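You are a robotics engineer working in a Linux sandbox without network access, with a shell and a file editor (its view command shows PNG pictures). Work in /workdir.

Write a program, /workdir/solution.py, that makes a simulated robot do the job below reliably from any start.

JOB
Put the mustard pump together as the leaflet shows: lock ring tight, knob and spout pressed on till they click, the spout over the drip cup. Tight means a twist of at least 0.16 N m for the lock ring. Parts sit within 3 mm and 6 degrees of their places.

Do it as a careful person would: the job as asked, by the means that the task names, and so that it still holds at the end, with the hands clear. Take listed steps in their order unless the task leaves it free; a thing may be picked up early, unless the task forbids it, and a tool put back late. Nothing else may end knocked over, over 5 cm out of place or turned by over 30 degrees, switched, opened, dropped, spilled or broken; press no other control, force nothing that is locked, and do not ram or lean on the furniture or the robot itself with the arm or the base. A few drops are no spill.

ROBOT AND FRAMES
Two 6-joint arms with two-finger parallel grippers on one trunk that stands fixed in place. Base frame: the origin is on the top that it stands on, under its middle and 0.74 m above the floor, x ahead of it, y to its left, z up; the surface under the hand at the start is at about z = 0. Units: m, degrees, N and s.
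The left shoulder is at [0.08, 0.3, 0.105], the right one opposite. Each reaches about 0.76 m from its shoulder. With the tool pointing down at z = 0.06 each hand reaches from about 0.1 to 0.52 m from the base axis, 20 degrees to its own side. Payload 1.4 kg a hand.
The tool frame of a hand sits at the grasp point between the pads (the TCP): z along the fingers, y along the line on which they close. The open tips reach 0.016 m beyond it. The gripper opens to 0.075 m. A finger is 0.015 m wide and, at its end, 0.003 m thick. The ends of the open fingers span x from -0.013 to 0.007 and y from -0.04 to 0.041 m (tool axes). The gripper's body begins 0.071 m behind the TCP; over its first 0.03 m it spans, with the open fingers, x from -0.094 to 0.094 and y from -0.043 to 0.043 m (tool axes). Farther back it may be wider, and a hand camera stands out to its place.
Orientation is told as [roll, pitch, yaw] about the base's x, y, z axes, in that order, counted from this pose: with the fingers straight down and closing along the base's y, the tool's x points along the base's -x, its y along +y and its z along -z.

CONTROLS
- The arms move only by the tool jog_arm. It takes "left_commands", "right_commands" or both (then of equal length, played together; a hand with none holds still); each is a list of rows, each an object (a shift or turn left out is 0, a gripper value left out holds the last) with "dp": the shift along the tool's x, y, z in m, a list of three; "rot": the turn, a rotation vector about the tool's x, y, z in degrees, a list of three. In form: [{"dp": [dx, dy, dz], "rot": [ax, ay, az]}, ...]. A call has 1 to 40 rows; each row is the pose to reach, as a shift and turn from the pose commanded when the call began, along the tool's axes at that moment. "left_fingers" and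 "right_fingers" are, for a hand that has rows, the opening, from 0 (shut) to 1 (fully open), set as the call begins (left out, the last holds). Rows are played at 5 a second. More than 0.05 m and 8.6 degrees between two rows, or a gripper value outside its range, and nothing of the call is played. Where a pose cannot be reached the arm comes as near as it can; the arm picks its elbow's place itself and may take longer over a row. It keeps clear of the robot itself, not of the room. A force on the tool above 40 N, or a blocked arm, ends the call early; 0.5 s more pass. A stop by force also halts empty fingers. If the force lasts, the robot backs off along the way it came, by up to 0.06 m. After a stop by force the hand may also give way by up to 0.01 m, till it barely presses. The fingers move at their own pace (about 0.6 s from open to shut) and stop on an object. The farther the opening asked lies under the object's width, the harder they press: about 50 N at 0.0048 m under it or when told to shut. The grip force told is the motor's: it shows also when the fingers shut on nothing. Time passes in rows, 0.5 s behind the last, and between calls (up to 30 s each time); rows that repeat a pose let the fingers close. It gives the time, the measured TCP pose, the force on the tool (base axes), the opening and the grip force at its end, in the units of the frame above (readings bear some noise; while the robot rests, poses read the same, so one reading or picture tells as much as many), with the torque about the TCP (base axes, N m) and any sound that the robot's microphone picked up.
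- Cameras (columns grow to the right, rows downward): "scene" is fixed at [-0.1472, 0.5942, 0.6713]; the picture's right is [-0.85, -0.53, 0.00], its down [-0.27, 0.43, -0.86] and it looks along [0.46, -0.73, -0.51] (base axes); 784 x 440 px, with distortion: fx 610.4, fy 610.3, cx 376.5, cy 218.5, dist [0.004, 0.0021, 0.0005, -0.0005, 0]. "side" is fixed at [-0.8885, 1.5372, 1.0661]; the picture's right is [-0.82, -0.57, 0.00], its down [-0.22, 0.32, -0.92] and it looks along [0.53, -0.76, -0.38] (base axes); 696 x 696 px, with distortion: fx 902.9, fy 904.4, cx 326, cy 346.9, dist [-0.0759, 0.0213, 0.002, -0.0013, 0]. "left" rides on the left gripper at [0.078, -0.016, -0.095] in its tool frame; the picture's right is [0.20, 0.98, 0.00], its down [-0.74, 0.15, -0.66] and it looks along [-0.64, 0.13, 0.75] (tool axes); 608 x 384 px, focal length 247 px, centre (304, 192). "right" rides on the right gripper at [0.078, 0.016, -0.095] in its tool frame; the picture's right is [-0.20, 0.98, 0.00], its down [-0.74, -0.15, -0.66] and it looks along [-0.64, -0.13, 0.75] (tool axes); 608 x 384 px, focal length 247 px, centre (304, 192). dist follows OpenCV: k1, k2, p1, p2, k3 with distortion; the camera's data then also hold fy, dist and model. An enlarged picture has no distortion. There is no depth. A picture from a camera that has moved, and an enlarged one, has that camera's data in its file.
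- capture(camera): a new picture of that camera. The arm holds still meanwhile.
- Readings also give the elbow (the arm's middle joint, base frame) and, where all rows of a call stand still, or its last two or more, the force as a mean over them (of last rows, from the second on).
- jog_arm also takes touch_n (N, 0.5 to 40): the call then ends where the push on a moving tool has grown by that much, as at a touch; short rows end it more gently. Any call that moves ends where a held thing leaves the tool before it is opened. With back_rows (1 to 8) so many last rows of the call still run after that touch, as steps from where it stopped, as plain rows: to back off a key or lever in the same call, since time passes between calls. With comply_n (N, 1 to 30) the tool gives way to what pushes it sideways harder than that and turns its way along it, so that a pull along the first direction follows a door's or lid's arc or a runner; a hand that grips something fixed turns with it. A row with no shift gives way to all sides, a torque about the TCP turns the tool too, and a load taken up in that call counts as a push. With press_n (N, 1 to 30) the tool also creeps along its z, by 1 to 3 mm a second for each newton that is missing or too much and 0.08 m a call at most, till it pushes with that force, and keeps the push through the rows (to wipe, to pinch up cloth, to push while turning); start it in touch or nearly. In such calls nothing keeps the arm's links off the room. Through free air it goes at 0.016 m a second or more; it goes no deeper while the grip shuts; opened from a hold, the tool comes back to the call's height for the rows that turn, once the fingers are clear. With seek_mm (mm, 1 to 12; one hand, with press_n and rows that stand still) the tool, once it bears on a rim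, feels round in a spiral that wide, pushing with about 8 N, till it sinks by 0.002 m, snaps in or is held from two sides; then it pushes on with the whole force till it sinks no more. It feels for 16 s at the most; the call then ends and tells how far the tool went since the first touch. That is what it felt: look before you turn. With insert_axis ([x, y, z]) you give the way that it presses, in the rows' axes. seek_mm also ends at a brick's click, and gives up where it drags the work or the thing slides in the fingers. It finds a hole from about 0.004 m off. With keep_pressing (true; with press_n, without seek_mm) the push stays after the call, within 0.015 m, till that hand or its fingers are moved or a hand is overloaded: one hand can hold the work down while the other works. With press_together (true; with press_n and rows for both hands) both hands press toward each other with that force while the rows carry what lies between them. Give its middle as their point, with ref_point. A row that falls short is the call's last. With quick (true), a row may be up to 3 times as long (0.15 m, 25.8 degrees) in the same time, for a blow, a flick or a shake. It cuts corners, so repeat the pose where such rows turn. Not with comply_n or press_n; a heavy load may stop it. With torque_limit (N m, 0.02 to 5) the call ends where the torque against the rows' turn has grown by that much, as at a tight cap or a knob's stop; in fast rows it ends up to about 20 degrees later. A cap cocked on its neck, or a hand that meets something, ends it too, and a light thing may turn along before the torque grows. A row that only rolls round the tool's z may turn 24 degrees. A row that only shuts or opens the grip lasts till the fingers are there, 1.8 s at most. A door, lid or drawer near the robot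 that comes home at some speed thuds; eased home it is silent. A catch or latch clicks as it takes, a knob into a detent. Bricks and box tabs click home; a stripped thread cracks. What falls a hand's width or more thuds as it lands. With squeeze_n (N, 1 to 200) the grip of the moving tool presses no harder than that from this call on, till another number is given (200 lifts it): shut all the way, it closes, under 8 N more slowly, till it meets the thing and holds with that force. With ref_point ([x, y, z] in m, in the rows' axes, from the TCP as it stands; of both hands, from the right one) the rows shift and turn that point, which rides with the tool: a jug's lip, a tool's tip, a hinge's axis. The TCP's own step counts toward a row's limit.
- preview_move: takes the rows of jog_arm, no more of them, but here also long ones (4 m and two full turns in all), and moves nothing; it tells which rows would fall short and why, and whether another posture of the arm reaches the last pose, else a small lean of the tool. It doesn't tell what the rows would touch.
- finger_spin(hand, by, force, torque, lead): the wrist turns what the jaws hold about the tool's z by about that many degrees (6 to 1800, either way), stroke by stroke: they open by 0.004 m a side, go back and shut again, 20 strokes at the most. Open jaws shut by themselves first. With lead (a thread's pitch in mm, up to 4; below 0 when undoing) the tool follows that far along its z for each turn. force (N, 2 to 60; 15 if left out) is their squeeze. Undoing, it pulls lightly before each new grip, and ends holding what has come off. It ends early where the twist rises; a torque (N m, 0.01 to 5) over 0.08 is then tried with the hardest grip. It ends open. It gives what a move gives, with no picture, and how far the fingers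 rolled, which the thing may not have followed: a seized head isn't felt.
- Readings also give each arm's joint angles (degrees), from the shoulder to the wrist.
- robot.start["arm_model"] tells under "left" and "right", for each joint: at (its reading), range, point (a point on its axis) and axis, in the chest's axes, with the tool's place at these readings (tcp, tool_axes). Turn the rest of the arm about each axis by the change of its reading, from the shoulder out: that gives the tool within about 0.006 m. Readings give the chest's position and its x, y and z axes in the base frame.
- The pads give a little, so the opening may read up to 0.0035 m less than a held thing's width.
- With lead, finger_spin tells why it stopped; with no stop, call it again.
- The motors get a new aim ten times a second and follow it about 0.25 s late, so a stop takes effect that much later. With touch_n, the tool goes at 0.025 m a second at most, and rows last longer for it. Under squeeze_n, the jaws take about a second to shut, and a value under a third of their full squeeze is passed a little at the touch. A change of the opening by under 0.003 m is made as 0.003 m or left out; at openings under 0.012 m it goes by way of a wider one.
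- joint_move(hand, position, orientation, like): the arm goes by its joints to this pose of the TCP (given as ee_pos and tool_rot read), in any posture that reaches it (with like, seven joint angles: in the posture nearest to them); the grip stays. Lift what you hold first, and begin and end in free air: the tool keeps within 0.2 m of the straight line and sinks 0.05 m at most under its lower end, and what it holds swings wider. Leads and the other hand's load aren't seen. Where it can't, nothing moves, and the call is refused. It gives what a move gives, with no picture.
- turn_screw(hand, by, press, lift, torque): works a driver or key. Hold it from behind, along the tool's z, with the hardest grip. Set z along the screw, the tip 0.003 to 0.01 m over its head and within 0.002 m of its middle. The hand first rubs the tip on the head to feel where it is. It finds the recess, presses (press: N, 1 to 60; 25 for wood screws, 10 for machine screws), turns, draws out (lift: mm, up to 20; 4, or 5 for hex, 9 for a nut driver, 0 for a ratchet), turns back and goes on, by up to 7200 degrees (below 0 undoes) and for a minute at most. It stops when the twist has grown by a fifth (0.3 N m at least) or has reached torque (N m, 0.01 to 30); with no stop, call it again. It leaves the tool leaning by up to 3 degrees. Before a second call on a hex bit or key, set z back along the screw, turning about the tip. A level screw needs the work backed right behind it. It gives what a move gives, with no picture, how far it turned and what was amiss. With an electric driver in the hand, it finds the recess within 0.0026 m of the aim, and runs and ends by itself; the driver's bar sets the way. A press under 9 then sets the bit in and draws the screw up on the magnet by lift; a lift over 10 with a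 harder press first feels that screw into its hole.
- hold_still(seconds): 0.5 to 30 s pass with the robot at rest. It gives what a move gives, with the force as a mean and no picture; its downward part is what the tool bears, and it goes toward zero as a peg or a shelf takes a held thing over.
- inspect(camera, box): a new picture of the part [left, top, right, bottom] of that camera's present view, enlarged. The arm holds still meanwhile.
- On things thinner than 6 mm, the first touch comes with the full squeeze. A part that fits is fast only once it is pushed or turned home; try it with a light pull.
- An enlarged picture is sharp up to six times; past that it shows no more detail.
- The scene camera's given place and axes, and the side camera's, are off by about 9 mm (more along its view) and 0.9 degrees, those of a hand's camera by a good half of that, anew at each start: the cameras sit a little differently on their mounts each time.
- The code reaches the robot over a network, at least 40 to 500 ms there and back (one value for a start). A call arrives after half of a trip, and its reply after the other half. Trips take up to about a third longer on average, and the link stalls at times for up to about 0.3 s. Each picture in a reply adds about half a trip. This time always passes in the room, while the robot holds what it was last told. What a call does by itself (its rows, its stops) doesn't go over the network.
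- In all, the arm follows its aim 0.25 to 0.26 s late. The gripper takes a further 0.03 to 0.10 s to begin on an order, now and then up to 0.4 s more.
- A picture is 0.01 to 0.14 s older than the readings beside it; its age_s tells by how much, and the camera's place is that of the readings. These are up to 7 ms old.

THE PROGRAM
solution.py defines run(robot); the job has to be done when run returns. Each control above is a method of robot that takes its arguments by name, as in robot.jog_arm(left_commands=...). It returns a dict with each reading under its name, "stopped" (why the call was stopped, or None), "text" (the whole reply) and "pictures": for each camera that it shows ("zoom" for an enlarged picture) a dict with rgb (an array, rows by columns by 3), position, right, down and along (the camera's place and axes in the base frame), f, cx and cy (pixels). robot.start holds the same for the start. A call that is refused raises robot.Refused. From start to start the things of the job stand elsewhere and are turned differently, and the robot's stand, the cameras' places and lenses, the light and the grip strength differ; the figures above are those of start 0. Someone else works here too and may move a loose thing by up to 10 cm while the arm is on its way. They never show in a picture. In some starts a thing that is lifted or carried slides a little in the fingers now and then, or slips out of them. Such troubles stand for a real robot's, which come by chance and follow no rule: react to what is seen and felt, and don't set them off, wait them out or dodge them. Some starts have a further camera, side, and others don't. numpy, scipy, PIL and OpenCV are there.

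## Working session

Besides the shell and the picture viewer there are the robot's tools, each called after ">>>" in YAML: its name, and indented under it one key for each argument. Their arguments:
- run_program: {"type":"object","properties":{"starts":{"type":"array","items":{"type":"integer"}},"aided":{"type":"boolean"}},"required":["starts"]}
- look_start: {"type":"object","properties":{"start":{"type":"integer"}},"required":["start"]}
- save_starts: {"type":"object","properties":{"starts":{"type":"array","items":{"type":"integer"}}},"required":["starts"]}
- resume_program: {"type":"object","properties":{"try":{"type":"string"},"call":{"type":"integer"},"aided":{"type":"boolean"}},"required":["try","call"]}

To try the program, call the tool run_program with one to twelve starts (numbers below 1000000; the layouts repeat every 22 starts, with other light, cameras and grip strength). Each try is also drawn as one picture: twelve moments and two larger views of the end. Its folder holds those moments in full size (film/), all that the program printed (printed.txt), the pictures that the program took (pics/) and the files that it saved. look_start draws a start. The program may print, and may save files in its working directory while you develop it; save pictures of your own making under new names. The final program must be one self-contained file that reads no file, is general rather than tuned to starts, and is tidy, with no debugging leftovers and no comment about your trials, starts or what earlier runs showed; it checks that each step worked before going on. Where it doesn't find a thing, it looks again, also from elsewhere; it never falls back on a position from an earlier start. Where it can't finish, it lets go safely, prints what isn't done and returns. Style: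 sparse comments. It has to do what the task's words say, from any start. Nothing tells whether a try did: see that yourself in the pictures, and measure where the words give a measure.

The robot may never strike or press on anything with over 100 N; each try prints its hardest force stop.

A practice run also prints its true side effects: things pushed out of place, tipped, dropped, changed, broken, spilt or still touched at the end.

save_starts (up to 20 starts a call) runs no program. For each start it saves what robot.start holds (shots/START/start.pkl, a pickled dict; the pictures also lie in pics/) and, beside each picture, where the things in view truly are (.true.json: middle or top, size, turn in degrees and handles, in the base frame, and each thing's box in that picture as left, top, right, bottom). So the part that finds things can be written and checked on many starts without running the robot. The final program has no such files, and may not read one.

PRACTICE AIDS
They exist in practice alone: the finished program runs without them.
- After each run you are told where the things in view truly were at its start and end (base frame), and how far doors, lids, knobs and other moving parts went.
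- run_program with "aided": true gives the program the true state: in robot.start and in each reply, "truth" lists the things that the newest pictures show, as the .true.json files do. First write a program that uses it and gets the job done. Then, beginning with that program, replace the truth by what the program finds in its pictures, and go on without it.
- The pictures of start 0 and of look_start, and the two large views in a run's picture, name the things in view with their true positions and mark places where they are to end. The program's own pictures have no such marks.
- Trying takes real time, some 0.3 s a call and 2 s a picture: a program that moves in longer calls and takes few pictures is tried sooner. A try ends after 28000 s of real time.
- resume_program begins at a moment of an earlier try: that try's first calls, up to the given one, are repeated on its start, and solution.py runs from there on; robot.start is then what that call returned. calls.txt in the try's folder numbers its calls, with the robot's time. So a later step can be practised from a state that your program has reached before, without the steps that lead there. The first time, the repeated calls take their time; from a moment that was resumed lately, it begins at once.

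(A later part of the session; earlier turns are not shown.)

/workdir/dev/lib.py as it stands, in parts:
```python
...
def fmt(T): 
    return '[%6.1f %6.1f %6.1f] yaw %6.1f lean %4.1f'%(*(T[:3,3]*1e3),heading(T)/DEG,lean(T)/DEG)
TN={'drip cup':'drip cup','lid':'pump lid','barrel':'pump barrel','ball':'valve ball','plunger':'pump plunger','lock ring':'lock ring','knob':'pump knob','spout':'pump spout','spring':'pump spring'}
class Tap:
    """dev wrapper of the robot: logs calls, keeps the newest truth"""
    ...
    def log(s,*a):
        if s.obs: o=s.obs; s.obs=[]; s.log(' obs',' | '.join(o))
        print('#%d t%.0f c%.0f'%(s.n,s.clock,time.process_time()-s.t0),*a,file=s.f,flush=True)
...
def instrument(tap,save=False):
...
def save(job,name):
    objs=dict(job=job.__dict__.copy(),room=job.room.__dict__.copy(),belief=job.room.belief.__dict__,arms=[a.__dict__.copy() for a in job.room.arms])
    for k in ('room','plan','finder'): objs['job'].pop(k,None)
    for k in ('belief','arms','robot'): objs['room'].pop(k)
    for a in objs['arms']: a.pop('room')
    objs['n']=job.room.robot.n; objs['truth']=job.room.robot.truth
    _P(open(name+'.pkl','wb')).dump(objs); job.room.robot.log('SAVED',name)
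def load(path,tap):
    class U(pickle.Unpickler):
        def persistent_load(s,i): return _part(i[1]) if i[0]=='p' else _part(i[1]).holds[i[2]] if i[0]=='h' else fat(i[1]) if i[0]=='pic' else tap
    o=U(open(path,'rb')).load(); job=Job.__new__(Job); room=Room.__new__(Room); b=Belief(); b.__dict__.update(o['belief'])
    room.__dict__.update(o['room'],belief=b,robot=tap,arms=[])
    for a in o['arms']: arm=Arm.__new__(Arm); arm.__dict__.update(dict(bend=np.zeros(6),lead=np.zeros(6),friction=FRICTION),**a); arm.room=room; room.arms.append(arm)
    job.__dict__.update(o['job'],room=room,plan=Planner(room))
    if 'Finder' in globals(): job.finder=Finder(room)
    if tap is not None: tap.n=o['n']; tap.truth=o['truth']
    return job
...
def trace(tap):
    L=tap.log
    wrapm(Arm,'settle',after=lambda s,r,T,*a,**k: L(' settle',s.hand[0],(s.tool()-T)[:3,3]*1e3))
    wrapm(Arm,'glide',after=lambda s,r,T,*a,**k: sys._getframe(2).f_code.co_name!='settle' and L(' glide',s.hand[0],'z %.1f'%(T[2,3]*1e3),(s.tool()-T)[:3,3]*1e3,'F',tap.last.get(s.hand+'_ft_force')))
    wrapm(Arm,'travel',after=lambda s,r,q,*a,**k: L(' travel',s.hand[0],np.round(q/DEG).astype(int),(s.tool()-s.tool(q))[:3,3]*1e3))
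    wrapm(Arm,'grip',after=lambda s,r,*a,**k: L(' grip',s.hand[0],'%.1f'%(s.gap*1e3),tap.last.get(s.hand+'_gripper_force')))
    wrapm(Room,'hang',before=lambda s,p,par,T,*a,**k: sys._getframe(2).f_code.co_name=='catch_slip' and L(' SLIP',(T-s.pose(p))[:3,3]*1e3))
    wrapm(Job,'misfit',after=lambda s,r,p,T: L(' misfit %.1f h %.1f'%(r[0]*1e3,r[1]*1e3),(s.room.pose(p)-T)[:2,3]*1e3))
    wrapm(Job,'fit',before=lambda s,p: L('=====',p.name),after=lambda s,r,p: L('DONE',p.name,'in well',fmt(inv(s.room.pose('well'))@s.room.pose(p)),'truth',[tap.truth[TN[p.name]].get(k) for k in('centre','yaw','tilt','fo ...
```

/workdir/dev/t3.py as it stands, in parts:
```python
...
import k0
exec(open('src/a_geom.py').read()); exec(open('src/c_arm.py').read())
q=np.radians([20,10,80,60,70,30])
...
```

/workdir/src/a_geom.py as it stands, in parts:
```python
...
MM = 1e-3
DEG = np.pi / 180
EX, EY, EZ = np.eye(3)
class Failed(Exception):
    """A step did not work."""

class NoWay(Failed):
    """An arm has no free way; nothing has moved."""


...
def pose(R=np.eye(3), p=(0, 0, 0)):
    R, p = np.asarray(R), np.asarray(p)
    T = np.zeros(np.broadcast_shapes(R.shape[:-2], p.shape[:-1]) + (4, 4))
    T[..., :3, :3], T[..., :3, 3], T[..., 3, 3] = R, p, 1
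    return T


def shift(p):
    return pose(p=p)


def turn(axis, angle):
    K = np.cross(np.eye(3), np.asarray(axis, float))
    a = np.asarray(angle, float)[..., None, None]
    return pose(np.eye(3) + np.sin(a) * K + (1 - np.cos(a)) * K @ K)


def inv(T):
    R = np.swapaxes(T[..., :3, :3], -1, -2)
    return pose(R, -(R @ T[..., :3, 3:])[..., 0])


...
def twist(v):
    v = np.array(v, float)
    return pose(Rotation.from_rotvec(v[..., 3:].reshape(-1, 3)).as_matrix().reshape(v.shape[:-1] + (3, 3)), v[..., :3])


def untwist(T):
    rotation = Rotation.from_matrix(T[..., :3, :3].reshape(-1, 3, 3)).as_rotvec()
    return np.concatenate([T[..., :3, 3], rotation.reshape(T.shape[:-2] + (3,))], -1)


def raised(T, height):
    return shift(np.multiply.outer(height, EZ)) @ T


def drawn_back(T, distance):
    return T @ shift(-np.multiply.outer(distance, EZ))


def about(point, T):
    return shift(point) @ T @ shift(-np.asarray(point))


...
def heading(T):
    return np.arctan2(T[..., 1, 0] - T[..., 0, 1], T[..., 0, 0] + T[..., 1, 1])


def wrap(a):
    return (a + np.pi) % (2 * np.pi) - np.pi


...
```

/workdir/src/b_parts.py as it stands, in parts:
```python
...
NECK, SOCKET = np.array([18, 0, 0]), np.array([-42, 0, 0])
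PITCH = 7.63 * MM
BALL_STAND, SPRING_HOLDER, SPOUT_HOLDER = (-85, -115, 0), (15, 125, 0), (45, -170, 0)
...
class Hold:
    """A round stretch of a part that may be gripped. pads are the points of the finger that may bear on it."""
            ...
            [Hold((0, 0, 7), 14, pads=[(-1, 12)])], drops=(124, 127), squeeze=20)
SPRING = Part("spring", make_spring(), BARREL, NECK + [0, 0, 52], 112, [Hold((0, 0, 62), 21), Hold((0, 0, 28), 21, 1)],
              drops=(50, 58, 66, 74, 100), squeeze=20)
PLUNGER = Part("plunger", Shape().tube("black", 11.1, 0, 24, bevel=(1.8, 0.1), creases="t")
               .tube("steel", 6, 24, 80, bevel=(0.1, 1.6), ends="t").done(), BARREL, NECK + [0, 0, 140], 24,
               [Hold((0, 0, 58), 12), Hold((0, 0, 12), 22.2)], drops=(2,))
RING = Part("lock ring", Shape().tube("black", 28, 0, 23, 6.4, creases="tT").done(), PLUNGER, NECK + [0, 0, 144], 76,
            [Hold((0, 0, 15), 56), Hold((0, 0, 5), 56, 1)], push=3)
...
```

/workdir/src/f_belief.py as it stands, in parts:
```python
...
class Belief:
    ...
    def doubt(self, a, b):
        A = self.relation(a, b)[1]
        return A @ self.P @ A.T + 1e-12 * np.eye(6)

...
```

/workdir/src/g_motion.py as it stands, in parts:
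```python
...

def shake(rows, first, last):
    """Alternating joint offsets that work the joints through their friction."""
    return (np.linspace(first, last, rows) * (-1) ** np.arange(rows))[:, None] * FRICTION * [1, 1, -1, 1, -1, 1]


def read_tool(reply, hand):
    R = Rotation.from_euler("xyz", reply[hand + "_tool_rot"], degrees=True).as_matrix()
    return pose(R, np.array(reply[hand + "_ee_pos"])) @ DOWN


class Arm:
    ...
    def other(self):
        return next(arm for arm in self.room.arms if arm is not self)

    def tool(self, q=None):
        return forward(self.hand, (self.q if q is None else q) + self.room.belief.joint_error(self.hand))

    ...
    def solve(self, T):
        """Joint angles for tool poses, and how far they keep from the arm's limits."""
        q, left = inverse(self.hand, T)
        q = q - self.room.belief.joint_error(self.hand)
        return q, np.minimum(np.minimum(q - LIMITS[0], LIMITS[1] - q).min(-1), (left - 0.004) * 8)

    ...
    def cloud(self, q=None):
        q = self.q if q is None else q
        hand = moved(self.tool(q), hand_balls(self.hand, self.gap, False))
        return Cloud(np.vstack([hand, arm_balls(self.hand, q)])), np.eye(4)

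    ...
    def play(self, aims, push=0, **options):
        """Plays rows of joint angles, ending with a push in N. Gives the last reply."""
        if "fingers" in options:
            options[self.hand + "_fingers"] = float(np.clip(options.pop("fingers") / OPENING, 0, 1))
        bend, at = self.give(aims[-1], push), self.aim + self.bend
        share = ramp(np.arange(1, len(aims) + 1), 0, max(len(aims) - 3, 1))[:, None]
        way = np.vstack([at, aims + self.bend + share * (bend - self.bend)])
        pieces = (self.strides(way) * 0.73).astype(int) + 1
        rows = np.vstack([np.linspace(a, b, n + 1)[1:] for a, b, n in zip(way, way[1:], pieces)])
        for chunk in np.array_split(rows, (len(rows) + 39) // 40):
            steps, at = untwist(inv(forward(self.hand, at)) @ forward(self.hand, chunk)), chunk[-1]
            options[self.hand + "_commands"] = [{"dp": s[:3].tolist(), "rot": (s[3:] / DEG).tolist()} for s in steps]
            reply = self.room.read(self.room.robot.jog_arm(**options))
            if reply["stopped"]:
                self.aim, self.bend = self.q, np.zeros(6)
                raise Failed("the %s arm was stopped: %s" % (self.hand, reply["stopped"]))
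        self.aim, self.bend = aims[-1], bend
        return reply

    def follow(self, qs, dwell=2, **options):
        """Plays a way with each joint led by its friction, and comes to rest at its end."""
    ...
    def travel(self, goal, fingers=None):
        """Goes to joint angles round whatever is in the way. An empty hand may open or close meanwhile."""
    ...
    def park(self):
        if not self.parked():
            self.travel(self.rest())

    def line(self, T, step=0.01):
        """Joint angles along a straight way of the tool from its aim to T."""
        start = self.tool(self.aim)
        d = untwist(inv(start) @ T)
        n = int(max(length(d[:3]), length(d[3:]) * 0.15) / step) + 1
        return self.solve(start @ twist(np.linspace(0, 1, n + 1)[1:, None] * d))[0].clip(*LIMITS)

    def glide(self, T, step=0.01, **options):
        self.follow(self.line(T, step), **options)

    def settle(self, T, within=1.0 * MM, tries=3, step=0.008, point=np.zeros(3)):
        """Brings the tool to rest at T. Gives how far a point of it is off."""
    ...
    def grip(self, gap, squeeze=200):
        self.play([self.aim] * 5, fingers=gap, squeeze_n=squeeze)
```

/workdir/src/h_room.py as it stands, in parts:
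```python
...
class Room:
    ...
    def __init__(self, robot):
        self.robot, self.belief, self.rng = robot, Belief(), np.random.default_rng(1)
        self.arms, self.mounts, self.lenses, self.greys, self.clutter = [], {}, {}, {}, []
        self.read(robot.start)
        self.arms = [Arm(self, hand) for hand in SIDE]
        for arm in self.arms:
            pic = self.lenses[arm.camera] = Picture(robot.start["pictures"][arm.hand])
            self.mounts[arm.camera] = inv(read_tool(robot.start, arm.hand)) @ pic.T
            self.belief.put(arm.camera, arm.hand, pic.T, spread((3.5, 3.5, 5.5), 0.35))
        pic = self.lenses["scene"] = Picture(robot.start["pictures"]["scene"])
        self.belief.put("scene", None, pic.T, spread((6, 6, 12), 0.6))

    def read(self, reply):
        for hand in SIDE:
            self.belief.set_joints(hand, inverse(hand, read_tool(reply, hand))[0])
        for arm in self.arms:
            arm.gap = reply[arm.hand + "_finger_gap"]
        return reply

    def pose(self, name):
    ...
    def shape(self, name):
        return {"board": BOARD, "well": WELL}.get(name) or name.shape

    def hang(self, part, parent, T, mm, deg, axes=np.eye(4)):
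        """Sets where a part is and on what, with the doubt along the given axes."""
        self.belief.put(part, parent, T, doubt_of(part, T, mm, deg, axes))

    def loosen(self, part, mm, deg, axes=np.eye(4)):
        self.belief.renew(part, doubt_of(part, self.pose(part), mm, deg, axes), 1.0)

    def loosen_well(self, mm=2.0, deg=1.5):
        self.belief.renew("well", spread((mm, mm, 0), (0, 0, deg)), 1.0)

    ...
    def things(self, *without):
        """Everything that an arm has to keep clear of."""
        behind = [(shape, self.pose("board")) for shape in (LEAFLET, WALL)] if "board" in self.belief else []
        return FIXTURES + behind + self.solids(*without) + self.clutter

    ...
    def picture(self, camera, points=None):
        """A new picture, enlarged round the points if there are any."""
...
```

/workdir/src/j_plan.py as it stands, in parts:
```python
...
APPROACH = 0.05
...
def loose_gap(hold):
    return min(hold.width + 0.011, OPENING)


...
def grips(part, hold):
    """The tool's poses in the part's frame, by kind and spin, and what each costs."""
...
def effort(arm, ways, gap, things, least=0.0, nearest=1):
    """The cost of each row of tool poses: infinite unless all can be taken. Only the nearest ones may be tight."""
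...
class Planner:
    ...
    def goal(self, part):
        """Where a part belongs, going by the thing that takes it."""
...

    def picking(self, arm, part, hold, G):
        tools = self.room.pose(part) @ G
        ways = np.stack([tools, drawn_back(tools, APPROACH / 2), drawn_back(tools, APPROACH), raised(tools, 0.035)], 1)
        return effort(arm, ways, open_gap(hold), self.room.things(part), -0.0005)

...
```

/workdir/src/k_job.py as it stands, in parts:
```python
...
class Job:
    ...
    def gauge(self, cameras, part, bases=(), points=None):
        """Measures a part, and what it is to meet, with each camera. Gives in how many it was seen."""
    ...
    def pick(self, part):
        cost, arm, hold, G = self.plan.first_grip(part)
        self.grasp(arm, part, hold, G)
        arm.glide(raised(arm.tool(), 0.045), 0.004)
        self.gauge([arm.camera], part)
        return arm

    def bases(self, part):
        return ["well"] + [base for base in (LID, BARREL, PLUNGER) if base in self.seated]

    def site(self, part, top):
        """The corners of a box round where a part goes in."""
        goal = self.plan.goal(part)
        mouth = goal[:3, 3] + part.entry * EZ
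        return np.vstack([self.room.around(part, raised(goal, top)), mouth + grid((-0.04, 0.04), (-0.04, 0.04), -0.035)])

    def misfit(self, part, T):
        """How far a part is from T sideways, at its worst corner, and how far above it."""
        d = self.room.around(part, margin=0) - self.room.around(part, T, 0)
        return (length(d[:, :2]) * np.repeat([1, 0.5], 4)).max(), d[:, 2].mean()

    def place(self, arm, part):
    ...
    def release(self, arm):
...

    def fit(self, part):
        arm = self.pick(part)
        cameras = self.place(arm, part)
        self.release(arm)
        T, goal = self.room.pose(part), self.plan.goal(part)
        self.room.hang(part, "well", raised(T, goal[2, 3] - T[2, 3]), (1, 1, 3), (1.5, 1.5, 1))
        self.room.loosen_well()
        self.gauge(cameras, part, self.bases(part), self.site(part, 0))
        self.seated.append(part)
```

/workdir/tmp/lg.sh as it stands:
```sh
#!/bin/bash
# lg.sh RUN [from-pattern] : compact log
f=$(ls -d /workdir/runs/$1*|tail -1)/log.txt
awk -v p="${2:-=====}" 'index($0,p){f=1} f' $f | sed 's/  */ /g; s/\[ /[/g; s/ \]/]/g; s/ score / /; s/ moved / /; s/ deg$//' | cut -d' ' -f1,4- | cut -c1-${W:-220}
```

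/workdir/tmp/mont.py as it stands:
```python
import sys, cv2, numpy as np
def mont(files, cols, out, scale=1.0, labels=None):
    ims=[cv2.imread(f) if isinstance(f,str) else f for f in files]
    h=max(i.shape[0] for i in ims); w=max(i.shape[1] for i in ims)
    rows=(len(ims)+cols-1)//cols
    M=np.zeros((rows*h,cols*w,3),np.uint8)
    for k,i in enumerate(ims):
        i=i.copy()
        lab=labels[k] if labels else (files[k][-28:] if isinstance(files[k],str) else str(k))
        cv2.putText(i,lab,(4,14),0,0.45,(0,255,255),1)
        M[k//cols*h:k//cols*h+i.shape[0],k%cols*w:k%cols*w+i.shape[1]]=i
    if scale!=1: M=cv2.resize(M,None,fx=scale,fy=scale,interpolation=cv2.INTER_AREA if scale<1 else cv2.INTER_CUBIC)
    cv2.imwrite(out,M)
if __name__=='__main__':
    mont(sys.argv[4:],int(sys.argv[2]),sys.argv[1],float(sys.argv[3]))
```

```bash
cd /workdir; python - <<'E'
import re
f='src/b_parts.py'; s=open(f).read()
s=s.replace('NECK + [0, 0, 52], 112,','NECK + [0, 0, 47], 117,').replace('drops=(50, 58, 66, 74, 100)','drops=(55, 63, 71, 79, 105)')
s=s.replace('NECK + [0, 0, 140], 24,','NECK + [0, 0, 137], 27,').replace('Hold((0, 0, 12), 22.2)], drops=(2,))','Hold((0, 0, 12), 22.2)], drops=(4,), weight=0.6)')
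s=s.replace('NECK + [0, 0, 144], 76,','NECK + [0, 0, 144], 73,')
open(f,'w').write(s)
E
cat >> dev/lib.py <<'E'
def from_truth(job,tap,p):
    room=job.room; t=tap.truth[TN[p.name]]; off=room.pose('board')[:3,3]-np.r_[tap.truth['blue drying board']['centre'][:2],0]
    T=shift(np.array(t['centre'])+off)@turn(EZ,(t['yaw']+90)*DEG)@shift(-p.shape.centre); room.hang(p,'board',T,(2,2,.4),(.3,.3,2)); tap.log('TRUTH',p.name,t)
E
cat > solution.py <<'E'
exec(open('/workdir/dev/lib.py').read())
def run(robot):
    tap=Tap(robot); instrument(tap,True); trace(tap); job=load('/workdir/runs/022_start8/s_ring.pkl',tap); room=job.room
    try:
        try: arm=job.pick(RING)
        except Failed as e:
            tap.log('FAILED',e); room.picture('scene'); from_truth(job,tap,RING); arm=job.pick(RING)
        save(job,'s_ringheld')
        RING.drops=np.array([0.008])
        cams=job.place(arm,RING)
        save(job,'s_ringon')
        job.gauge(cams,RING,job.bases(RING),job.site(RING,0))
        tap.log('ring in well',fmt(inv(room.pose('well'))@room.pose(RING)),'tool',untwist(arm.tool()@DOWN)[3:]/DEG,tap.truth['lock ring'])
    except Failed as e: print('FAILED',e); tap.log('FAILED',e)
E
```

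```text
(no output)
```

>>> resume_program:
  try: "022_start8"
  call: 250
  aided: true

```text
start 8: the program ran to its end; ended at 483 s after 34 calls; force stops 0; side effects: pump ring is still touched; picture: runs/023_start8/film.png
truly, at the start (base frame, m): drip cup middle [0.5, -0.253, 0.028], turned 50.0 degrees; pump lid middle [0.474, 0.06, 0.029], turned 174.0 degrees; pump barrel middle [0.244, -0.065, 0.076], turned -144.0 degrees; valve ball middle [0.29, -0.32, 0.03], turned 90.0 degrees; pump spring middle [0.39, -0.08, 0.057], turned -90.0 degrees; pump plunger middle [0.506, -0.386, 0.052], turned 144.0 degrees; lock ring middle [0.24, -0.385, 0.024], turned 164.0 degrees; pump knob middle [0.467, -0.467, 0.028], turned -142.0 degrees; pump spout middle [0.361, -0.442, 0.021], turned -105.0 degrees; red napkin middle [0.481, 0.276, 0.018], its own corners [[0.499, 0.269, 0.008], [0.533, 0.195, 0.01], [0.459, 0.161, 0.001], [0.379, 0.378, 0.001]], 33% lying open; blue peg tin middle [0.27, 0.34, 0.015], turned -90.0 degrees; clothes peg middle [0.26, 0.245, 0.006], turned -90.0 degrees; mustard well middle [0.34, -0.207, 0.077], turned -89.0 degrees; blue drying board middle [0.375, -0.205, 0.019], turned -90.0 degrees; green fry carton middle [0.37, 0.54, 0.012], turned -90.0 degrees; yellow t-shirt middle [0.341, -0.682, 0.032], its own corners (two of the hem, then the upper outer ends) [[0.345, -0.761, 0.001], [0.337, -0.689, 0.001], [0.439, -0.633, 0.001], [0.264, -0.737, 0.001]], the middle of its top edge [0.363, -0.598, 0.005], 21% lying open
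truly, at the end (base frame, m): drip cup middle [0.271, -0.208, 0.04], turned -13.0 degrees; pump lid middle [0.375, -0.207, 0.151], turned -89.0 degrees; pump barrel middle [0.393, -0.206, 0.112], turned 172.0 degrees; pump spring middle [0.392, -0.207, 0.104], turned -98.0 degrees; pump plunger middle [0.393, -0.207, 0.189], turned 162.0 degrees; lock ring middle [0.393, -0.206, 0.179], turned -128.0 degrees; pump knob middle [0.467, -0.467, 0.028], turned -142.0 degrees; pump spout middle [0.361, -0.442, 0.021], turned -105.0 degrees; mustard well middle [0.34, -0.207, 0.077], turned -89.0 degrees; blue drying board middle [0.375, -0.205, 0.019], turned -90.0 degrees; pump leaflet middle [0.649, -0.239, 0.133], turned -90.0 degrees; red napkin middle [0.481, 0.276, 0.018], its own corners [[0.499, 0.269, 0.008], [0.533, 0.195, 0.01], [0.459, 0.161, 0.001], [0.379, 0.378, 0.001]], 33% lying open
truly, parts that move: pizza box lid flap turns from 90 (shut) to 0 (open) degrees: 0 at the start, 0 to 0 on the way, 0 at the end
```

```bash
cd /workdir; W=400 tmp/lg.sh 023 '#' ; ls runs/023_start8/*ring*.jpg | tail -4; python tmp/mont.py tmp/m.jpg 3 0.7 $(ls runs/023_start8/o*ring*.jpg | tail -3)
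```

```text
#251 travel r [-5 -48 148 51 114 37] [4.45 0.33 -0.3]
#255 obs r:board 0.62/191 4.2 | r:well 0.79/50 0.4 | r: ring 0.87/178 2.2 | s: ring 0.86/96 0.9
#255 settle r [-0.89 1.19 -1.31]
#257 obs r: ring 0.86/178 2.1
#257 settle r [-0.22 0.2 0.41]
#259 obs r: ring 0.86/177 0.7
#259 grip r 55.0 53.8
#260 glide r z 81.2 [-0.27 -1.25 0.26] F [-1.5, 0.8, -1.1]
#261 obs r: ring 0.94/146 0.2
#261 SAVED s_ringheld
#262 travel r [14 -1 74 70 86 -4] [-0.33 -1.62 2.39]
#263 travel l [22 18 88 21 15 45] [2.19 -2.43 -3.52]
#269 obs r:lid 0.77/74 0.6 | r:arrel 0.89/118 0.4 | r:unger 0.74/91 0.5 | l:lid 0.72/95 3.4 | l:arrel 0.96/95 0.3 | l:unger 0.71/76 0.1 | s:lid 0.60/159 0.3 | s:arrel 0.85/106 0.2 | s:unger 0.68/85 0.1 | r: ring 0.89/146 0.3 | l: ring 0.76/82 0.1 | s: ring 0.85/108 0.4
#269 settle r [-0.09 -0.87 -0.52]
#271 obs r:lid 0.79/69 0.6 | r:arrel 0.86/111 0.3 | r:unger 0.66/71 0.1 | l:lid 0.78/118 1.3 | l:arrel 0.91/95 0.2 | l:unger 0.61/67 0.0 | r: ring 0.92/146 0.1 | l: ring 0.85/83 0.3
#271 misfit 1.4 h 78.3 [0.15 -1.3]
#274 settle r [-0.05 0.39 0.86]
#276 obs r:lid 0.81/72 0.5 | r:arrel 0.85/112 0.4 | r:unger 0.70/73 0.1 | l:lid 0.80/120 0.9 | l:arrel 0.92/95 0.2 | l:unger 0.72/76 0.1 | r: ring 0.91/146 0.1 | l: ring 0.80/82 0.2
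#276 misfit 0.5 h 79.7 [-0.23 -0.34]
#276 misfit 0.5 h 79.7 [-0.23 -0.34]
#277 glide r z 243.1 [0.84 0.05 -1.99] F [1.9, 1.2, 0.3]
#277 misfit 0.8 h 61.7 [0.78 0.02]
#278 glide r z 227.1 [0.65 0.41 -1.19] F [3.2, 0.2, 3.3]
#278 misfit 0.7 h 46.5 [0.55 0.39]
#279 glide r z 211.1 [1.23 0.22 -1.08] F [2.4, 0.7, 1.6]
#279 misfit 1.2 h 30.6 [1.14 0.2]
#280 glide r z 195.1 [0.51 0.2 -1.88] F [2.6, 0.8, 0.4]
#280 misfit 0.4 h 13.8 [0.37 0.18]
#281 glide r z 187.3 [0.61 0.43 3.29] F [3.1, 0.6, 2.8]
#281 misfit 0.9 h 11.3 [0.76 0.47]
#281 misfit 0.9 h 11.3 [0.76 0.47]
#281 SAVED s_ringon
#284 obs r:lid 0.59/117 0.6 | r:unger 0.82!/11 0.1 | l:lid 0.88/90 0.9 | s:well 0.62!/9 0.0 | s:lid 0.58/129 0.1 | s:unger 0.67/26 0.1 | r: ring 0.94/116 0.2 | l: ring 0.89/75 0.2 | s: ring 0.72/77 0.2
#284 ring in well [19.1 -0.0 154.4] yaw -40.0 lean 0.2 tool [6.82 -36.8 20.98] {'name': 'lock ring', 'centre': [0.393, -0.206, 0.179], 'size': [0.056, 0.056, 0.023], 'yaw': -128.0, 'tilt': 0, 'foot_top_z': [0.167, 0.19]}
runs/023_start8/o276_r_lockring.jpg
runs/023_start8/o284_l_lockring.jpg
runs/023_start8/o284_r_lockring.jpg
runs/023_start8/o284_s_lockring.jpg
```

View /workdir/tmp/m.jpg

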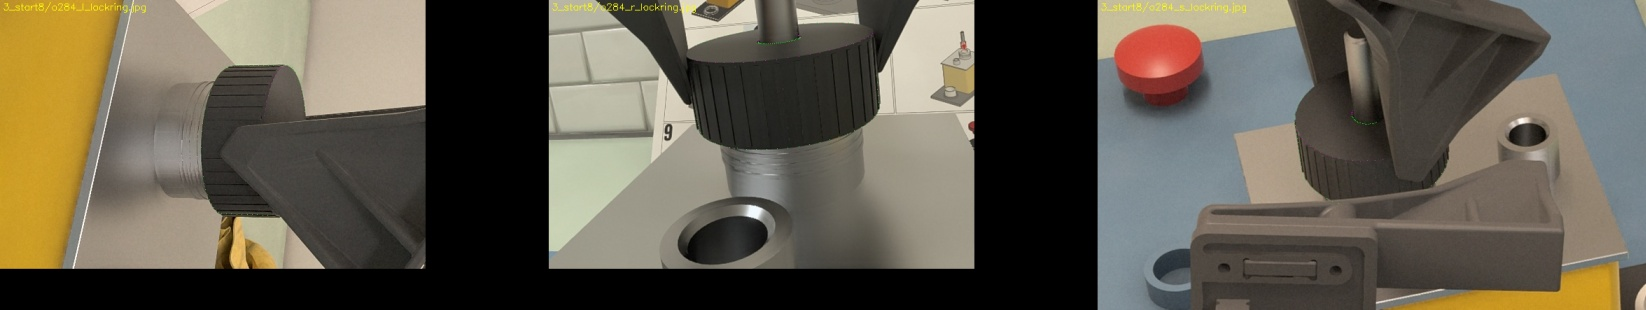

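```bash
cd /workdir; cat > solution.py <<'E'
exec(open('/workdir/dev/lib.py').read())
def run(robot):
    tap=Tap(robot); instrument(tap,False); trace(tap); job=load('/workdir/runs/023_start8/s_ringon.pkl',tap); room=job.room; L=tap.log
    arm=next(a for a in room.arms if a.held); cams=[arm.camera,arm.other.camera]
    def state(tag):
        room.picture('scene'); t=tap.truth; r=tap.last
        L(tag,'ring',t['lock ring']['yaw'],t['lock ring']['tilt'],t['lock ring']['foot_top_z'],t['lock ring']['centre'],'well',t['mustard well']['yaw'],t['mustard well']['centre'],'T',r[arm.hand+'_torque'],'F',r[arm.hand+'_ft_force'],'lag',(arm.q-arm.aim)/DEG)
    try:
        A=np.arange(-180,180,3)*DEG
        G=inv(room.pose(RING))@arm.tool()
        axis=room.pose(RING)[:3,3]
        T0=arm.tool()
        ways=shift(axis)@turn(EZ,A)@shift(-axis)@T0
        c=effort(arm,ways[:,None],0.067,room.things(RING)+[arm.other.cloud()],0.001)
        ok=np.isfinite(c); i=j=60
        while i>0 and ok[i-1]: i-=1
        while j<119 and ok[j+1]: j+=1
        lo,hi=A[i],A[j]; L('range',lo/DEG,hi/DEG)
        at=0; z=0
        for n in range(14):
            for a0,a1 in zip(np.linspace(at,lo,3),np.linspace(at,lo,3)[1:]):
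                a=np.linspace(a0,a1,int(abs(a1-a0)/(4*DEG))+2)[1:]
                z=arm.tool()[2,3]-T0[2,3]
                T=raised(shift(axis)@turn(EZ,a)@shift(-axis)@T0,z-0.002+(a-a0)/2/np.pi*0.003)
                arm.follow(arm.solve(T)[0],push=3)
                state('turned %.0f z %.1f'%(a1/DEG,(arm.tool()[2,3]-T0[2,3])*1e3))
            z=arm.tool()[2,3]-T0[2,3]
            arm.play([arm.q]); arm.grip(0.067); arm.held=None
            a=np.linspace(lo,hi,int((hi-lo)/(6*DEG))+2)[1:]
            arm.follow(arm.solve(raised(shift(axis)@turn(EZ,a)@shift(-axis)@T0,z))[0]); at=hi
            arm.grip(0,15); arm.held=RING
            state('regripped')
            if abs(tap.truth['mustard well']['yaw']+89)>8: break
    except Failed as e: print('FAILED',e); tap.log('FAILED',e)
E
```

```text
(no output)
```

>>> resume_program:
  try: "023_start8"
  call: 281
  aided: true

```text
start 8: the program ran to its end; ended at 674 s after 84 calls; force stops 0; side effects: pump plunger is still touched; pump ring is still touched; picture: runs/024_start8/film.png
truly, at the start (base frame, m): drip cup middle [0.5, -0.253, 0.028], turned 50.0 degrees; pump lid middle [0.474, 0.06, 0.029], turned 174.0 degrees; pump barrel middle [0.244, -0.065, 0.076], turned -144.0 degrees; valve ball middle [0.29, -0.32, 0.03], turned 90.0 degrees; pump spring middle [0.39, -0.08, 0.057], turned -90.0 degrees; pump plunger middle [0.506, -0.386, 0.052], turned 144.0 degrees; lock ring middle [0.24, -0.385, 0.024], turned 164.0 degrees; pump knob middle [0.467, -0.467, 0.028], turned -142.0 degrees; pump spout middle [0.361, -0.442, 0.021], turned -105.0 degrees; red napkin middle [0.481, 0.276, 0.018], its own corners [[0.499, 0.269, 0.008], [0.533, 0.195, 0.01], [0.459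, 0.161, 0.001], [0.379, 0.378, 0.001]], 33% lying open; blue peg tin middle [0.27, 0.34, 0.015], turned -90.0 degrees; clothes peg middle [0.26, 0.245, 0.006], turned -90.0 degrees; mustard well middle [0.34, -0.207, 0.077], turned -89.0 degrees; blue drying board middle [0.375, -0.205, 0.019], turned -90.0 degrees; green fry carton middle [0.37, 0.54, 0.012], turned -90.0 degrees; yellow t-shirt middle [0.341, -0.682, 0.032], its own corners (two of the hem, then the upper outer ends) [[0.345, -0.761, 0.001], [0.337, -0.689, 0.001], [0.439, -0.633, 0.001], [0.264, -0.737, 0.001]], the middle of its top edge [0.363, -0.598, 0.005], 21% lying open
truly, at the end (base frame, m): drip cup middle [0.271, -0.208, 0.04], turned -14.0 degrees; pump lid middle [0.375, -0.205, 0.151], turned -89.0 degrees; pump barrel middle [0.392, -0.205, 0.112], turned 171.0 degrees; pump plunger middle [0.392, -0.205, 0.189], turned 161.0 degrees; lock ring middle [0.393, -0.205, 0.169], turned -164.0 degrees; pump knob middle [0.467, -0.467, 0.028], turned -143.0 degrees; pump spout middle [0.361, -0.442, 0.021], turned -105.0 degrees; mustard well middle [0.34, -0.207, 0.077], turned -89.0 degrees; blue drying board middle [0.375, -0.205, 0.019], turned -90.0 degrees; pump leaflet middle [0.649, -0.239, 0.133], turned -90.0 degrees; red napkin middle [0.481, 0.276, 0.018], its own corners [[0.499, 0.269, 0.008], [0.533, 0.195, 0.01], [0.459, 0.161, 0.001], [0.379, 0.378, 0.001]], 33% lying open
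FAILED the right arm was stopped: stopped in row 11 (right hand): the held thing left the tool; the commanded pose is now the measured one
```

```bash
cd /workdir; W=400 tmp/lg.sh 024 '#' | grep -v ' grip'
```

```text
#281 range -75.0 63.0
#283 turned -38 z -0.7 ring -165.0 0 [0.167, 0.19] [0.394, -0.206, 0.178] well -89.0 [0.34, -0.207, 0.077] T [-0.1, 0.07, 0.09] F [-2.0, -1.2, 2.3] lag [-0. -0.04 -0.29 0.16 0. -0.56]
#285 turned -75 z -0.8 ring 157.0 0 [0.167, 0.19] [0.394, -0.206, 0.178] well -89.0 [0.34, -0.207, 0.077] T [-0.15, 0.18, 0.13] F [0.5, 0.0, 4.0] lag [-0.04 -0.27 -0.13 0.17 0.16 -0.97]
#290 regripped ring 158.0 0 [0.167, 0.19] [0.394, -0.206, 0.178] well -89.0 [0.34, -0.207, 0.077] T [-0.02, -0.09, -0.02] F [-1.6, -0.2, -0.6] lag [0.01 0.03 -0.22 0.39 0.03 0.43]
#292 turned -6 z -1.6 ring 90.0 0 [0.166, 0.189] [0.394, -0.206, 0.178] well -89.0 [0.34, -0.207, 0.077] T [-0.04, -0.14, 0.08] F [-2.5, -0.3, 2.6] lag [-0.04 -0.53 0.38 -0.26 -0.24 -0.79]
#294 turned -75 z -1.9 ring 22.0 0 [0.165, 0.189] [0.394, -0.206, 0.177] well -89.0 [0.34, -0.207, 0.077] T [-0.18, 0.16, 0.09] F [0.8, -0.7, 2.1] lag [-0. -0.15 -0.37 0.52 -0.12 -1.04]
#299 regripped ring 23.0 0 [0.165, 0.188] [0.394, -0.207, 0.177] well -89.0 [0.34, -0.207, 0.077] T [0.03, -0.03, -0.01] F [-3.4, 0.5, -0.3] lag [0.03 -0.05 -0.09 0.28 0.05 0.41]
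#301 turned -6 z -2.8 ring -45.0 0 [0.165, 0.188] [0.394, -0.206, 0.176] well -89.0 [0.34, -0.207, 0.077] T [-0.07, -0.1, 0.04] F [-2.7, -0.3, 2.1] lag [-0.02 -0.29 0.05 0.13 -0.33 -0.77]
#303 turned -75 z -3.0 ring -113.0 0 [0.164, 0.187] [0.394, -0.206, 0.176] well -89.0 [0.34, -0.207, 0.077] T [-0.22, 0.25, 0.08] F [-1.6, -2.1, 1.3] lag [-0. -0.19 -0.31 0.41 -0.03 -1.18]
#308 regripped ring -112.0 0 [0.164, 0.187] [0.394, -0.207, 0.176] well -89.0 [0.34, -0.207, 0.077] T [-0.1, 0.03, -0.05] F [-0.4, 0.7, -0.1] lag [0.18 -0.19 -0.17 0.13 0.33 0.44]
#310 turned -6 z -2.8 ring -180.0 0 [0.164, 0.187] [0.394, -0.207, 0.175] well -89.0 [0.34, -0.207, 0.077] T [-0.08, -0.13, 0.11] F [-4.1, -1.7, 0.5] lag [-0.09 -0.42 0.27 -0.36 -0.33 -0.92]
#312 turned -75 z -3.5 ring 112.0 0 [0.163, 0.186] [0.394, -0.207, 0.175] well -89.0 [0.34, -0.207, 0.077] T [-0.2, 0.21, 0.06] F [-0.4, -1.4, 2.3] lag [-0.08 -0.25 -0.12 0.16 -0.05 -1.23]
#317 regripped ring 112.0 0 [0.163, 0.186] [0.394, -0.207, 0.175] well -89.0 [0.34, -0.207, 0.077] T [0.02, -0.05, -0.04] F [-4.6, 0.4, -1.1] lag [0.01 -0.04 -0.32 0.42 0.07 0.28]
#319 turned -6 z -3.2 ring 44.0 0 [0.163, 0.186] [0.394, -0.207, 0.174] well -89.0 [0.34, -0.207, 0.077] T [-0.09, -0.11, 0.07] F [-3.0, -1.4, 0.7] lag [-0.19 -0.37 0.09 0.06 -0.49 -0.99]
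#321 turned -75 z -3.5 ring -25.0 0 [0.162, 0.185] [0.394, -0.207, 0.174] well -89.0 [0.34, -0.207, 0.077] T [-0.1, 0.32, 0.05] F [0.5, 0.1, 3.9] lag [-0.06 -0.16 -0.43 0.55 -0.43 -1.2]
#326 regripped ring -24.0 0 [0.162, 0.185] [0.394, -0.207, 0.174] well -89.0 [0.34, -0.207, 0.077] T [-0.04, -0.01, 0.03] F [-1.2, 0.3, 0.1] lag [-0.11 0.05 -0.48 0.67 0.03 0.24]
#328 turned -6 z -3.0 ring -92.0 0 [0.161, 0.185] [0.394, -0.207, 0.173] well -89.0 [0.34, -0.207, 0.077] T [-0.09, 0.02, 0.05] F [-1.9, -0.3, 2.3] lag [-0.12 -0.25 -0.1 0.33 -0.32 -0.61]
#330 turned -75 z -3.6 ring -160.0 0 [0.161, 0.184] [0.394, -0.207, 0.172] well -89.0 [0.34, -0.207, 0.077] T [-0.06, 0.01, 0.07] F [-3.8, -3.7, -0.6] lag [-0.15 -0.65 0.25 -0.21 -0.51 -1.21]
#335 regripped ring -159.0 0 [0.161, 0.184] [0.394, -0.207, 0.172] well -89.0 [0.34, -0.207, 0.077] T [-0.11, 0.08, -0.01] F [1.4, 0.0, 2.3] lag [0.08 0.05 -0.49 0.55 0.26 0.4]
#337 turned -6 z -3.3 ring 133.0 0 [0.16, 0.183] [0.394, -0.207, 0.172] well -89.0 [0.34, -0.207, 0.077] T [-0.14, 0.01, 0.07] F [-1.1, -0.3, 1.7] lag [-0.07 -0.43 0.23 -0.21 -0.38 -0.98]
#339 turned -75 z -3.5 ring 64.0 0 [0.16, 0.183] [0.394, -0.207, 0.171] well -89.0 [0.34, -0.207, 0.077] T [-0.17, 0.23, 0.02] F [-0.8, -1.2, 2.4] lag [-0.15 -0.07 -0.49 0.55 -0.12 -1.32]
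#344 regripped ring 64.0 0 [0.16, 0.183] [0.394, -0.207, 0.171] well -89.0 [0.34, -0.207, 0.077] T [-0.07, 0.01, -0.01] F [0.3, 0.6, 0.2] lag [-0.16 -0.18 -0.15 0.36 0.08 0.32]
#346 turned -6 z -3.3 ring -3.0 0 [0.159, 0.182] [0.394, -0.207, 0.171] well -89.0 [0.34, -0.207, 0.077] T [-0.01, -0.09, 0.04] F [-3.0, -0.4, 1.9] lag [-0.05 -0.37 0.08 0.18 -0.21 -0.47]
#348 turned -75 z -3.8 ring -71.0 0 [0.159, 0.182] [0.394, -0.207, 0.17] well -89.0 [0.34, -0.207, 0.077] T [-0.07, 0.08, 0.12] F [-1.1, -0.3, 3.0] lag [-0.07 -0.45 -0.05 0.17 -0.58 -0.9]
#353 regripped ring -70.0 0 [0.159, 0.182] [0.394, -0.207, 0.17] well -89.0 [0.34, -0.207, 0.077] T [0.03, 0.03, 0.07] F [-2.3, -0.2, 0.4] lag [0. -0.16 -0.26 0.38 -0.01 0.41]
#355 turned -6 z -3.2 ring -138.0 0 [0.158, 0.181] [0.394, -0.207, 0.17] well -89.0 [0.34, -0.207, 0.077] T [-0.13, -0.17, 0.03] F [-2.7, -0.3, 3.2] lag [-0.06 -0.24 -0.02 0.15 -0.16 -0.8]
#357 turned -75 z -5.6 ring -164.0 0 [0.158, 0.181] [0.394, -0.206, 0.169] well -89.0 [0.34, -0.207, 0.077] T [-0.22, 0.06, 0.1] F [-1.1, -0.6, 0.8] lag [-0.05 -0.17 -0.07 0.41 -0.91 -1.23]
#362 regripped ring -164.0 0 [0.158, 0.181] [0.394, -0.206, 0.169] well -89.0 [0.34, -0.207, 0.077] T [-0.08, 0.16, 0.01] F [-1.1, 0.8, 0.0] lag [-0.04 0.09 -0.44 0.62 0.03 0.2]
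#364 turned -6 z -7.0 ring -165.0 0 [0.158, 0.181] [0.393, -0.206, 0.169] well -89.0 [0.34, -0.207, 0.077] T [-0.11, -0.05, 0.57] F [3.2, -1.1, 0.2] lag [0.02 0.74 0.16 -2.59 -1.19 -3.2]
#365 STOPPED stopped in row 11 (right hand): the held thing left the tool; the commanded pose is now the measured one
#365 FAILED the right arm was stopped: stopped in row 11 (right hand): the held thing left the tool; the commanded pose is now the measured one
```

```bash
cd /workdir; W=400 tmp/lg.sh 024 '#' | grep ' grip' | tail -8; ls runs/024_start8/pics | tail -3; python tmp/mont.py tmp/m.jpg 2 0.9 $(ls runs/024_start8/pics/*scene.png | tail -4)
```

```text
#332 grip r 67.0 0.1
#334 grip r 55.4 14.4
#341 grip r 67.4 0.2
#343 grip r 54.6 12.2
#350 grip r 67.2 0.1
#352 grip r 55.2 14.6
#359 grip r 66.7 0.1
#361 grip r 54.7 14.0
410_scene.png
412_scene.json
412_scene.png
```

View /workdir/tmp/m.jpg

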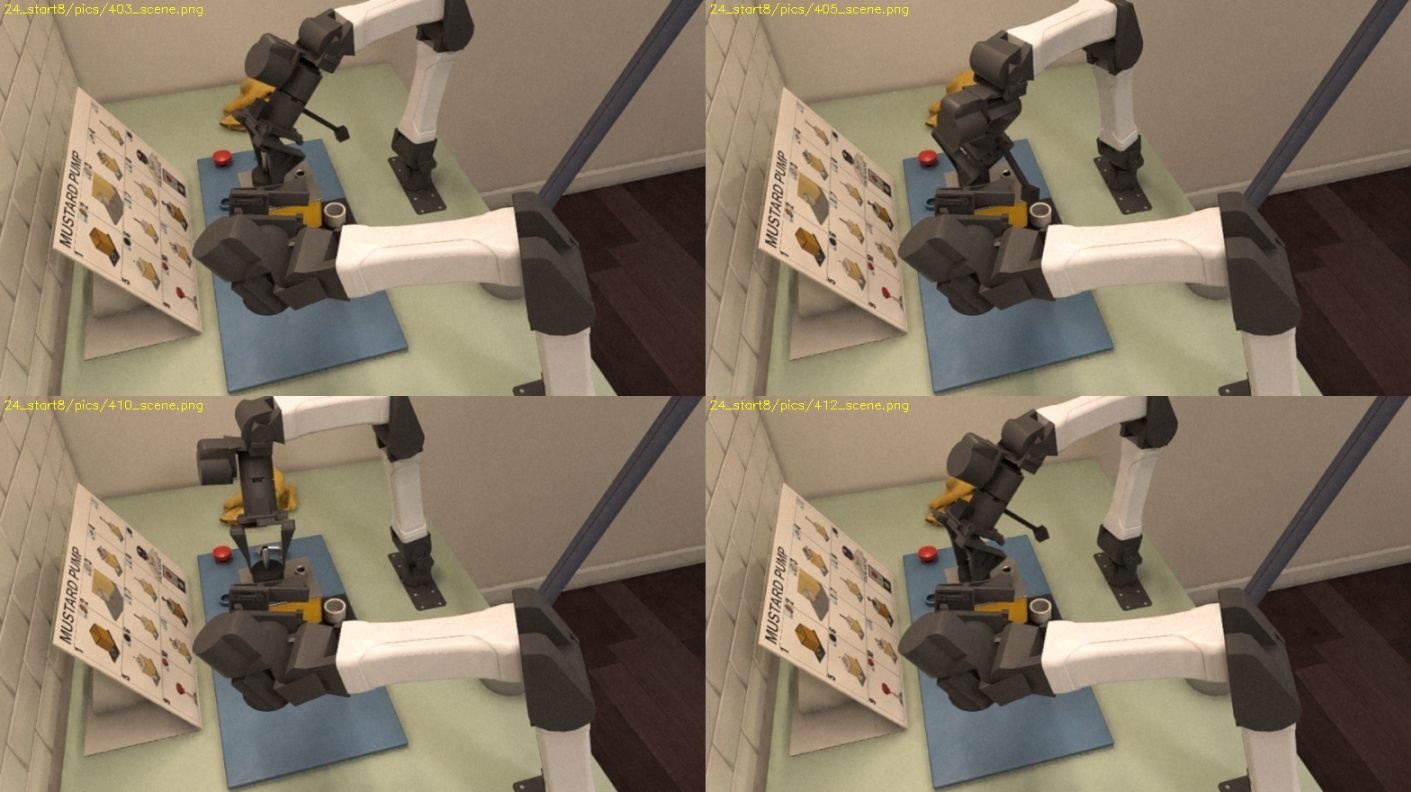

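```bash
cd /workdir; python - <<'E'
f='src/a_geom.py'; s=open(f).read()
s=s.replace('''class NoWay(Failed):''','''class Stopped(Failed):
    """The robot ended a move early."""


class NoWay(Failed):''')
open(f,'w').write(s)
f='src/g_motion.py'; s=open(f).read()
s=s.replace('raise Failed("the %s arm was stopped','raise Stopped("the %s arm was stopped')
a=s.index('def shake'); b=s.index('def read_tool'); s=s[:a]+s[b:]
s=s.replace("self.follow(self.line(T, step), **options)","return self.follow(self.line(T, step), **options)")
open(f,'w').write(s)
f='src/h_room.py'; s=open(f).read()
s=s.replace('''            arm.gap = reply[arm.hand + "_finger_gap"]
''','''            arm.gap = reply[arm.hand + "_finger_gap"]
        self.heard += str(reply.get("heard", ""))
''').replace('''        self.read(robot.start)
''','''        self.heard = ""
        self.read(robot.start)
''')
open(f,'w').write(s)
f='src/b_parts.py'; s=open(f).read()
s=s.replace('''NECK + [0, 0, 144], 73,
            [Hold((0, 0, 15), 56), Hold((0, 0, 5), 56, 1)], push=3)''','''NECK + [0, 0, 146], 71,
            [Hold((0, 0, 15), 56), Hold((0, 0, 5), 56, 1)], drops=(9,))''')
s=s.replace("PITCH = 7.63 * MM","PITCH, THREAD = 7.63 * MM, 3 * MM")
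open(f,'w').write(s)
f='src/j_plan.py'; s=open(f).read()
s=s.replace('''    def picking(self, arm''','''    def stroke(self, part):
        """The arm, the first grip and the angle of the longest clockwise turn round a seated part."""
        hold, best = part.holds[0], (0,)
        G, price = grips(part, hold)
        tools = self.goal(part) @ G.reshape(-1, 4, 4)
        ways = np.stack([tools, raised(tools, part.drops[0]), drawn_back(tools, APPROACH / 2)], 1)
        for arm in self.room.arms:
            cost = effort(arm, ways, loose_gap(hold), self.room.things(part), 0.002).reshape(price.shape) + price
            for count in range(4, 18):
                runs = np.mean([np.roll(cost, k, 1) for k in range(count + 1)], axis=0)
                if count - 2 * runs.min() + 99 > best[0]:
                    best = count - 2 * runs.min() + 99, arm, G.reshape(-1, 4, 4)[runs.argmin()], count * 10 * DEG
        if not best[0]:
            raise Failed("no room to turn the " + part.name)
        return best[1:]

    def picking(self, arm''')
open(f,'w').write(s)
f='src/k_job.py'; s=open(f).read()
s=s.replace('''    def fit(self, part):''','''    def screw(self, part):
        """Turns a part down stroke by stroke till it bears the twist."""
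        room, hold = self.room, part.holds[0]
        arm, G, angle = self.plan.stroke(part)
        angles = -np.linspace(0, angle, int(angle / (4 * DEG)) + 1)
        upright = lambda: raised(self.plan.goal(part), self.misfit(part, self.plan.goal(part))[1])
        arm.other.park()
        arm.travel(arm.solve(drawn_back(upright() @ G, APPROACH))[0], loose_gap(hold))
        for _ in range(int(5 * 2 * np.pi / angle)):
            room.loosen_well(0.5, 0.5)
            room.loosen(part, (0.2, 0.2, 1), 0.2)
            self.gauge([arm.camera, "scene"], part, self.bases(part), self.site(part, 0.01))
            arm.settle(upright() @ G, tries=2)
            arm.grip(0, 18)
            if not -4 * MM < arm.gap - hold.width < 1.5 * MM:
                raise Failed("the grip missed the " + part.name)
            start, axis = arm.tool(), upright()[:3, 3]
            way = raised(about(axis, turn(EZ, angles)) @ start, angles / (2 * np.pi) * THREAD - 1 * MM)
            try:
                arm.follow(arm.solve(way)[0], torque_limit=0.25)
            except Stopped:
                if self.twist_test(arm, axis):
                    return arm
            done = wrap(heading(arm.tool() @ inv(start)) + angle / 2) - angle / 2
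            arm.grip(loose_gap(hold))
            room.belief.put(part, "well", raised(room.pose(part), done / (2 * np.pi) * THREAD), room.belief.doubt("well", part))
            arm.follow(arm.solve(upright() @ turn(EZ, np.linspace(done, 0, int(-done / (6 * DEG)) + 2)[1:]) @ G)[0])
        raise Failed("the %s does not get tight" % part.name)

    def twist_test(self, arm, axis):
        start = arm.tool()
        for angle in (2, 4, 6, 8):
            reply = arm.glide(about(axis, turn(EZ, -angle * DEG)) @ start)
            if reply[arm.hand + "_torque"][2] > 0.4:
                return True
        return False

    def fit(self, part):''')
open(f,'w').write(s)
f='dev/lib.py'; s=open(f).read()
s=s.replace("room.__dict__.update(o['room'],belief=b","room.heard=''; room.__dict__.update(o['room'],belief=b")
s=s.replace("'F',tap.last.get(s.hand+'_ft_force')))","'F',tap.last.get(s.hand+'_ft_force'),'T',tap.last.get(s.hand+'_torque')))")
open(f,'w').write(s)
E
cat > solution.py <<'E'
exec(open('/workdir/dev/lib.py').read())
def run(robot):
    tap=Tap(robot); instrument(tap,True); trace(tap); job=load('/workdir/runs/023_start8/s_ringon.pkl',tap); room=job.room; L=tap.log
    arm=next(a for a in room.arms if a.held); cams=[arm.camera,arm.other.camera]
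    def state(tag):
        room.picture('scene'); t=tap.truth; r=tap.last
        L(tag,'ring',t['lock ring']['yaw'],t['lock ring']['foot_top_z'],'well',t['mustard well']['yaw'],t['mustard well']['centre'],'T',r[arm.hand+'_torque'],'F',r[arm.hand+'_ft_force'],'lag',(arm.q-arm.aim)/DEG,'gap',arm.gap)
    try:
        job.release(arm)
        arm=job.screw(RING); state('tight')
        save(job,'s_tight')
        arm.grip(0); start=arm.tool(); axis=room.pose(RING)[:3,3]
        for a in (3,5,7,9,11,14,17,20):
            arm.glide(about(axis,turn(EZ,-a*DEG))@start); state('hard %d'%a)
    except Failed as e: print('FAILED',e); tap.log('FAILED',e)
E
```

```text
(no output)
```

>>> resume_program:
  try: "023_start8"
  call: 281
  aided: true

```text
start 8: the program ran to its end; ended at 716 s after 93 calls; force stops 0; side effects: pump ring is still touched; picture: runs/025_start8/film.png
truly, at the start (base frame, m): drip cup middle [0.5, -0.253, 0.028], turned 50.0 degrees; pump lid middle [0.474, 0.06, 0.029], turned 174.0 degrees; pump barrel middle [0.244, -0.065, 0.076], turned -144.0 degrees; valve ball middle [0.29, -0.32, 0.03], turned 90.0 degrees; pump spring middle [0.39, -0.08, 0.057], turned -90.0 degrees; pump plunger middle [0.506, -0.386, 0.052], turned 144.0 degrees; lock ring middle [0.24, -0.385, 0.024], turned 164.0 degrees; pump knob middle [0.467, -0.467, 0.028], turned -142.0 degrees; pump spout middle [0.361, -0.442, 0.021], turned -105.0 degrees; red napkin middle [0.481, 0.276, 0.018], its own corners [[0.499, 0.269, 0.008], [0.533, 0.195, 0.01], [0.459, 0.161, 0.001], [0.379, 0.378, 0.001]], 33% lying open; blue peg tin middle [0.27, 0.34, 0.015], turned -90.0 degrees; clothes peg middle [0.26, 0.245, 0.006], turned -90.0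 degrees; mustard well middle [0.34, -0.207, 0.077], turned -89.0 degrees; blue drying board middle [0.375, -0.205, 0.019], turned -90.0 degrees; green fry carton middle [0.37, 0.54, 0.012], turned -90.0 degrees; yellow t-shirt middle [0.341, -0.682, 0.032], its own corners (two of the hem, then the upper outer ends) [[0.345, -0.761, 0.001], [0.337, -0.689, 0.001], [0.439, -0.633, 0.001], [0.264, -0.737, 0.001]], the middle of its top edge [0.363, -0.598, 0.005], 21% lying open
truly, at the end (base frame, m): drip cup middle [0.267, -0.189, 0.04], turned -20.0 degrees; pump lid middle [0.371, -0.2, 0.153], turned -97.0 degrees; pump plunger middle [0.389, -0.202, 0.19], turned 152.0 degrees; lock ring middle [0.389, -0.202, 0.171], turned -176.0 degrees; pump knob middle [0.467, -0.467, 0.028], turned -143.0 degrees; pump spout middle [0.361, -0.442, 0.021], turned -105.0 degrees; mustard well middle [0.336, -0.196, 0.077], turned -96.0 degrees; blue drying board middle [0.375, -0.205, 0.019], turned -90.0 degrees; pump leaflet middle [0.649, -0.239, 0.133], turned -90.0 degrees; red fry carton middle [0.21, 0.54, 0.012], turned -90.0 degrees; green fry carton middle [0.37, 0.54, 0.012], turned -90.0 degrees; blue peg tin middle [0.27, 0.34, 0.015], turned -90.0 degrees; pizza box lid flap middle [0.285, 0.625, 0.002], turned to 0.0 degrees (shut 90.0, open 0.0); clothes peg middle [0.26, 0.245, 0.006], turned -90.0 degrees
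truly, parts that move: pizza box lid flap turns from 90 (shut) to 0 (open) degrees: 0 at the start, 0 to 0 on the way, 0 at the end; pizza box lid turns from 90 (shut) to 0 (open) degrees: 0 at the start, 0 to 0 on the way, 0 at the end; pizza box right lid wing turns from 90 (shut) to 0 (open) degrees: 0 at the start, 0 to 0 on the way, 0 at the end
```

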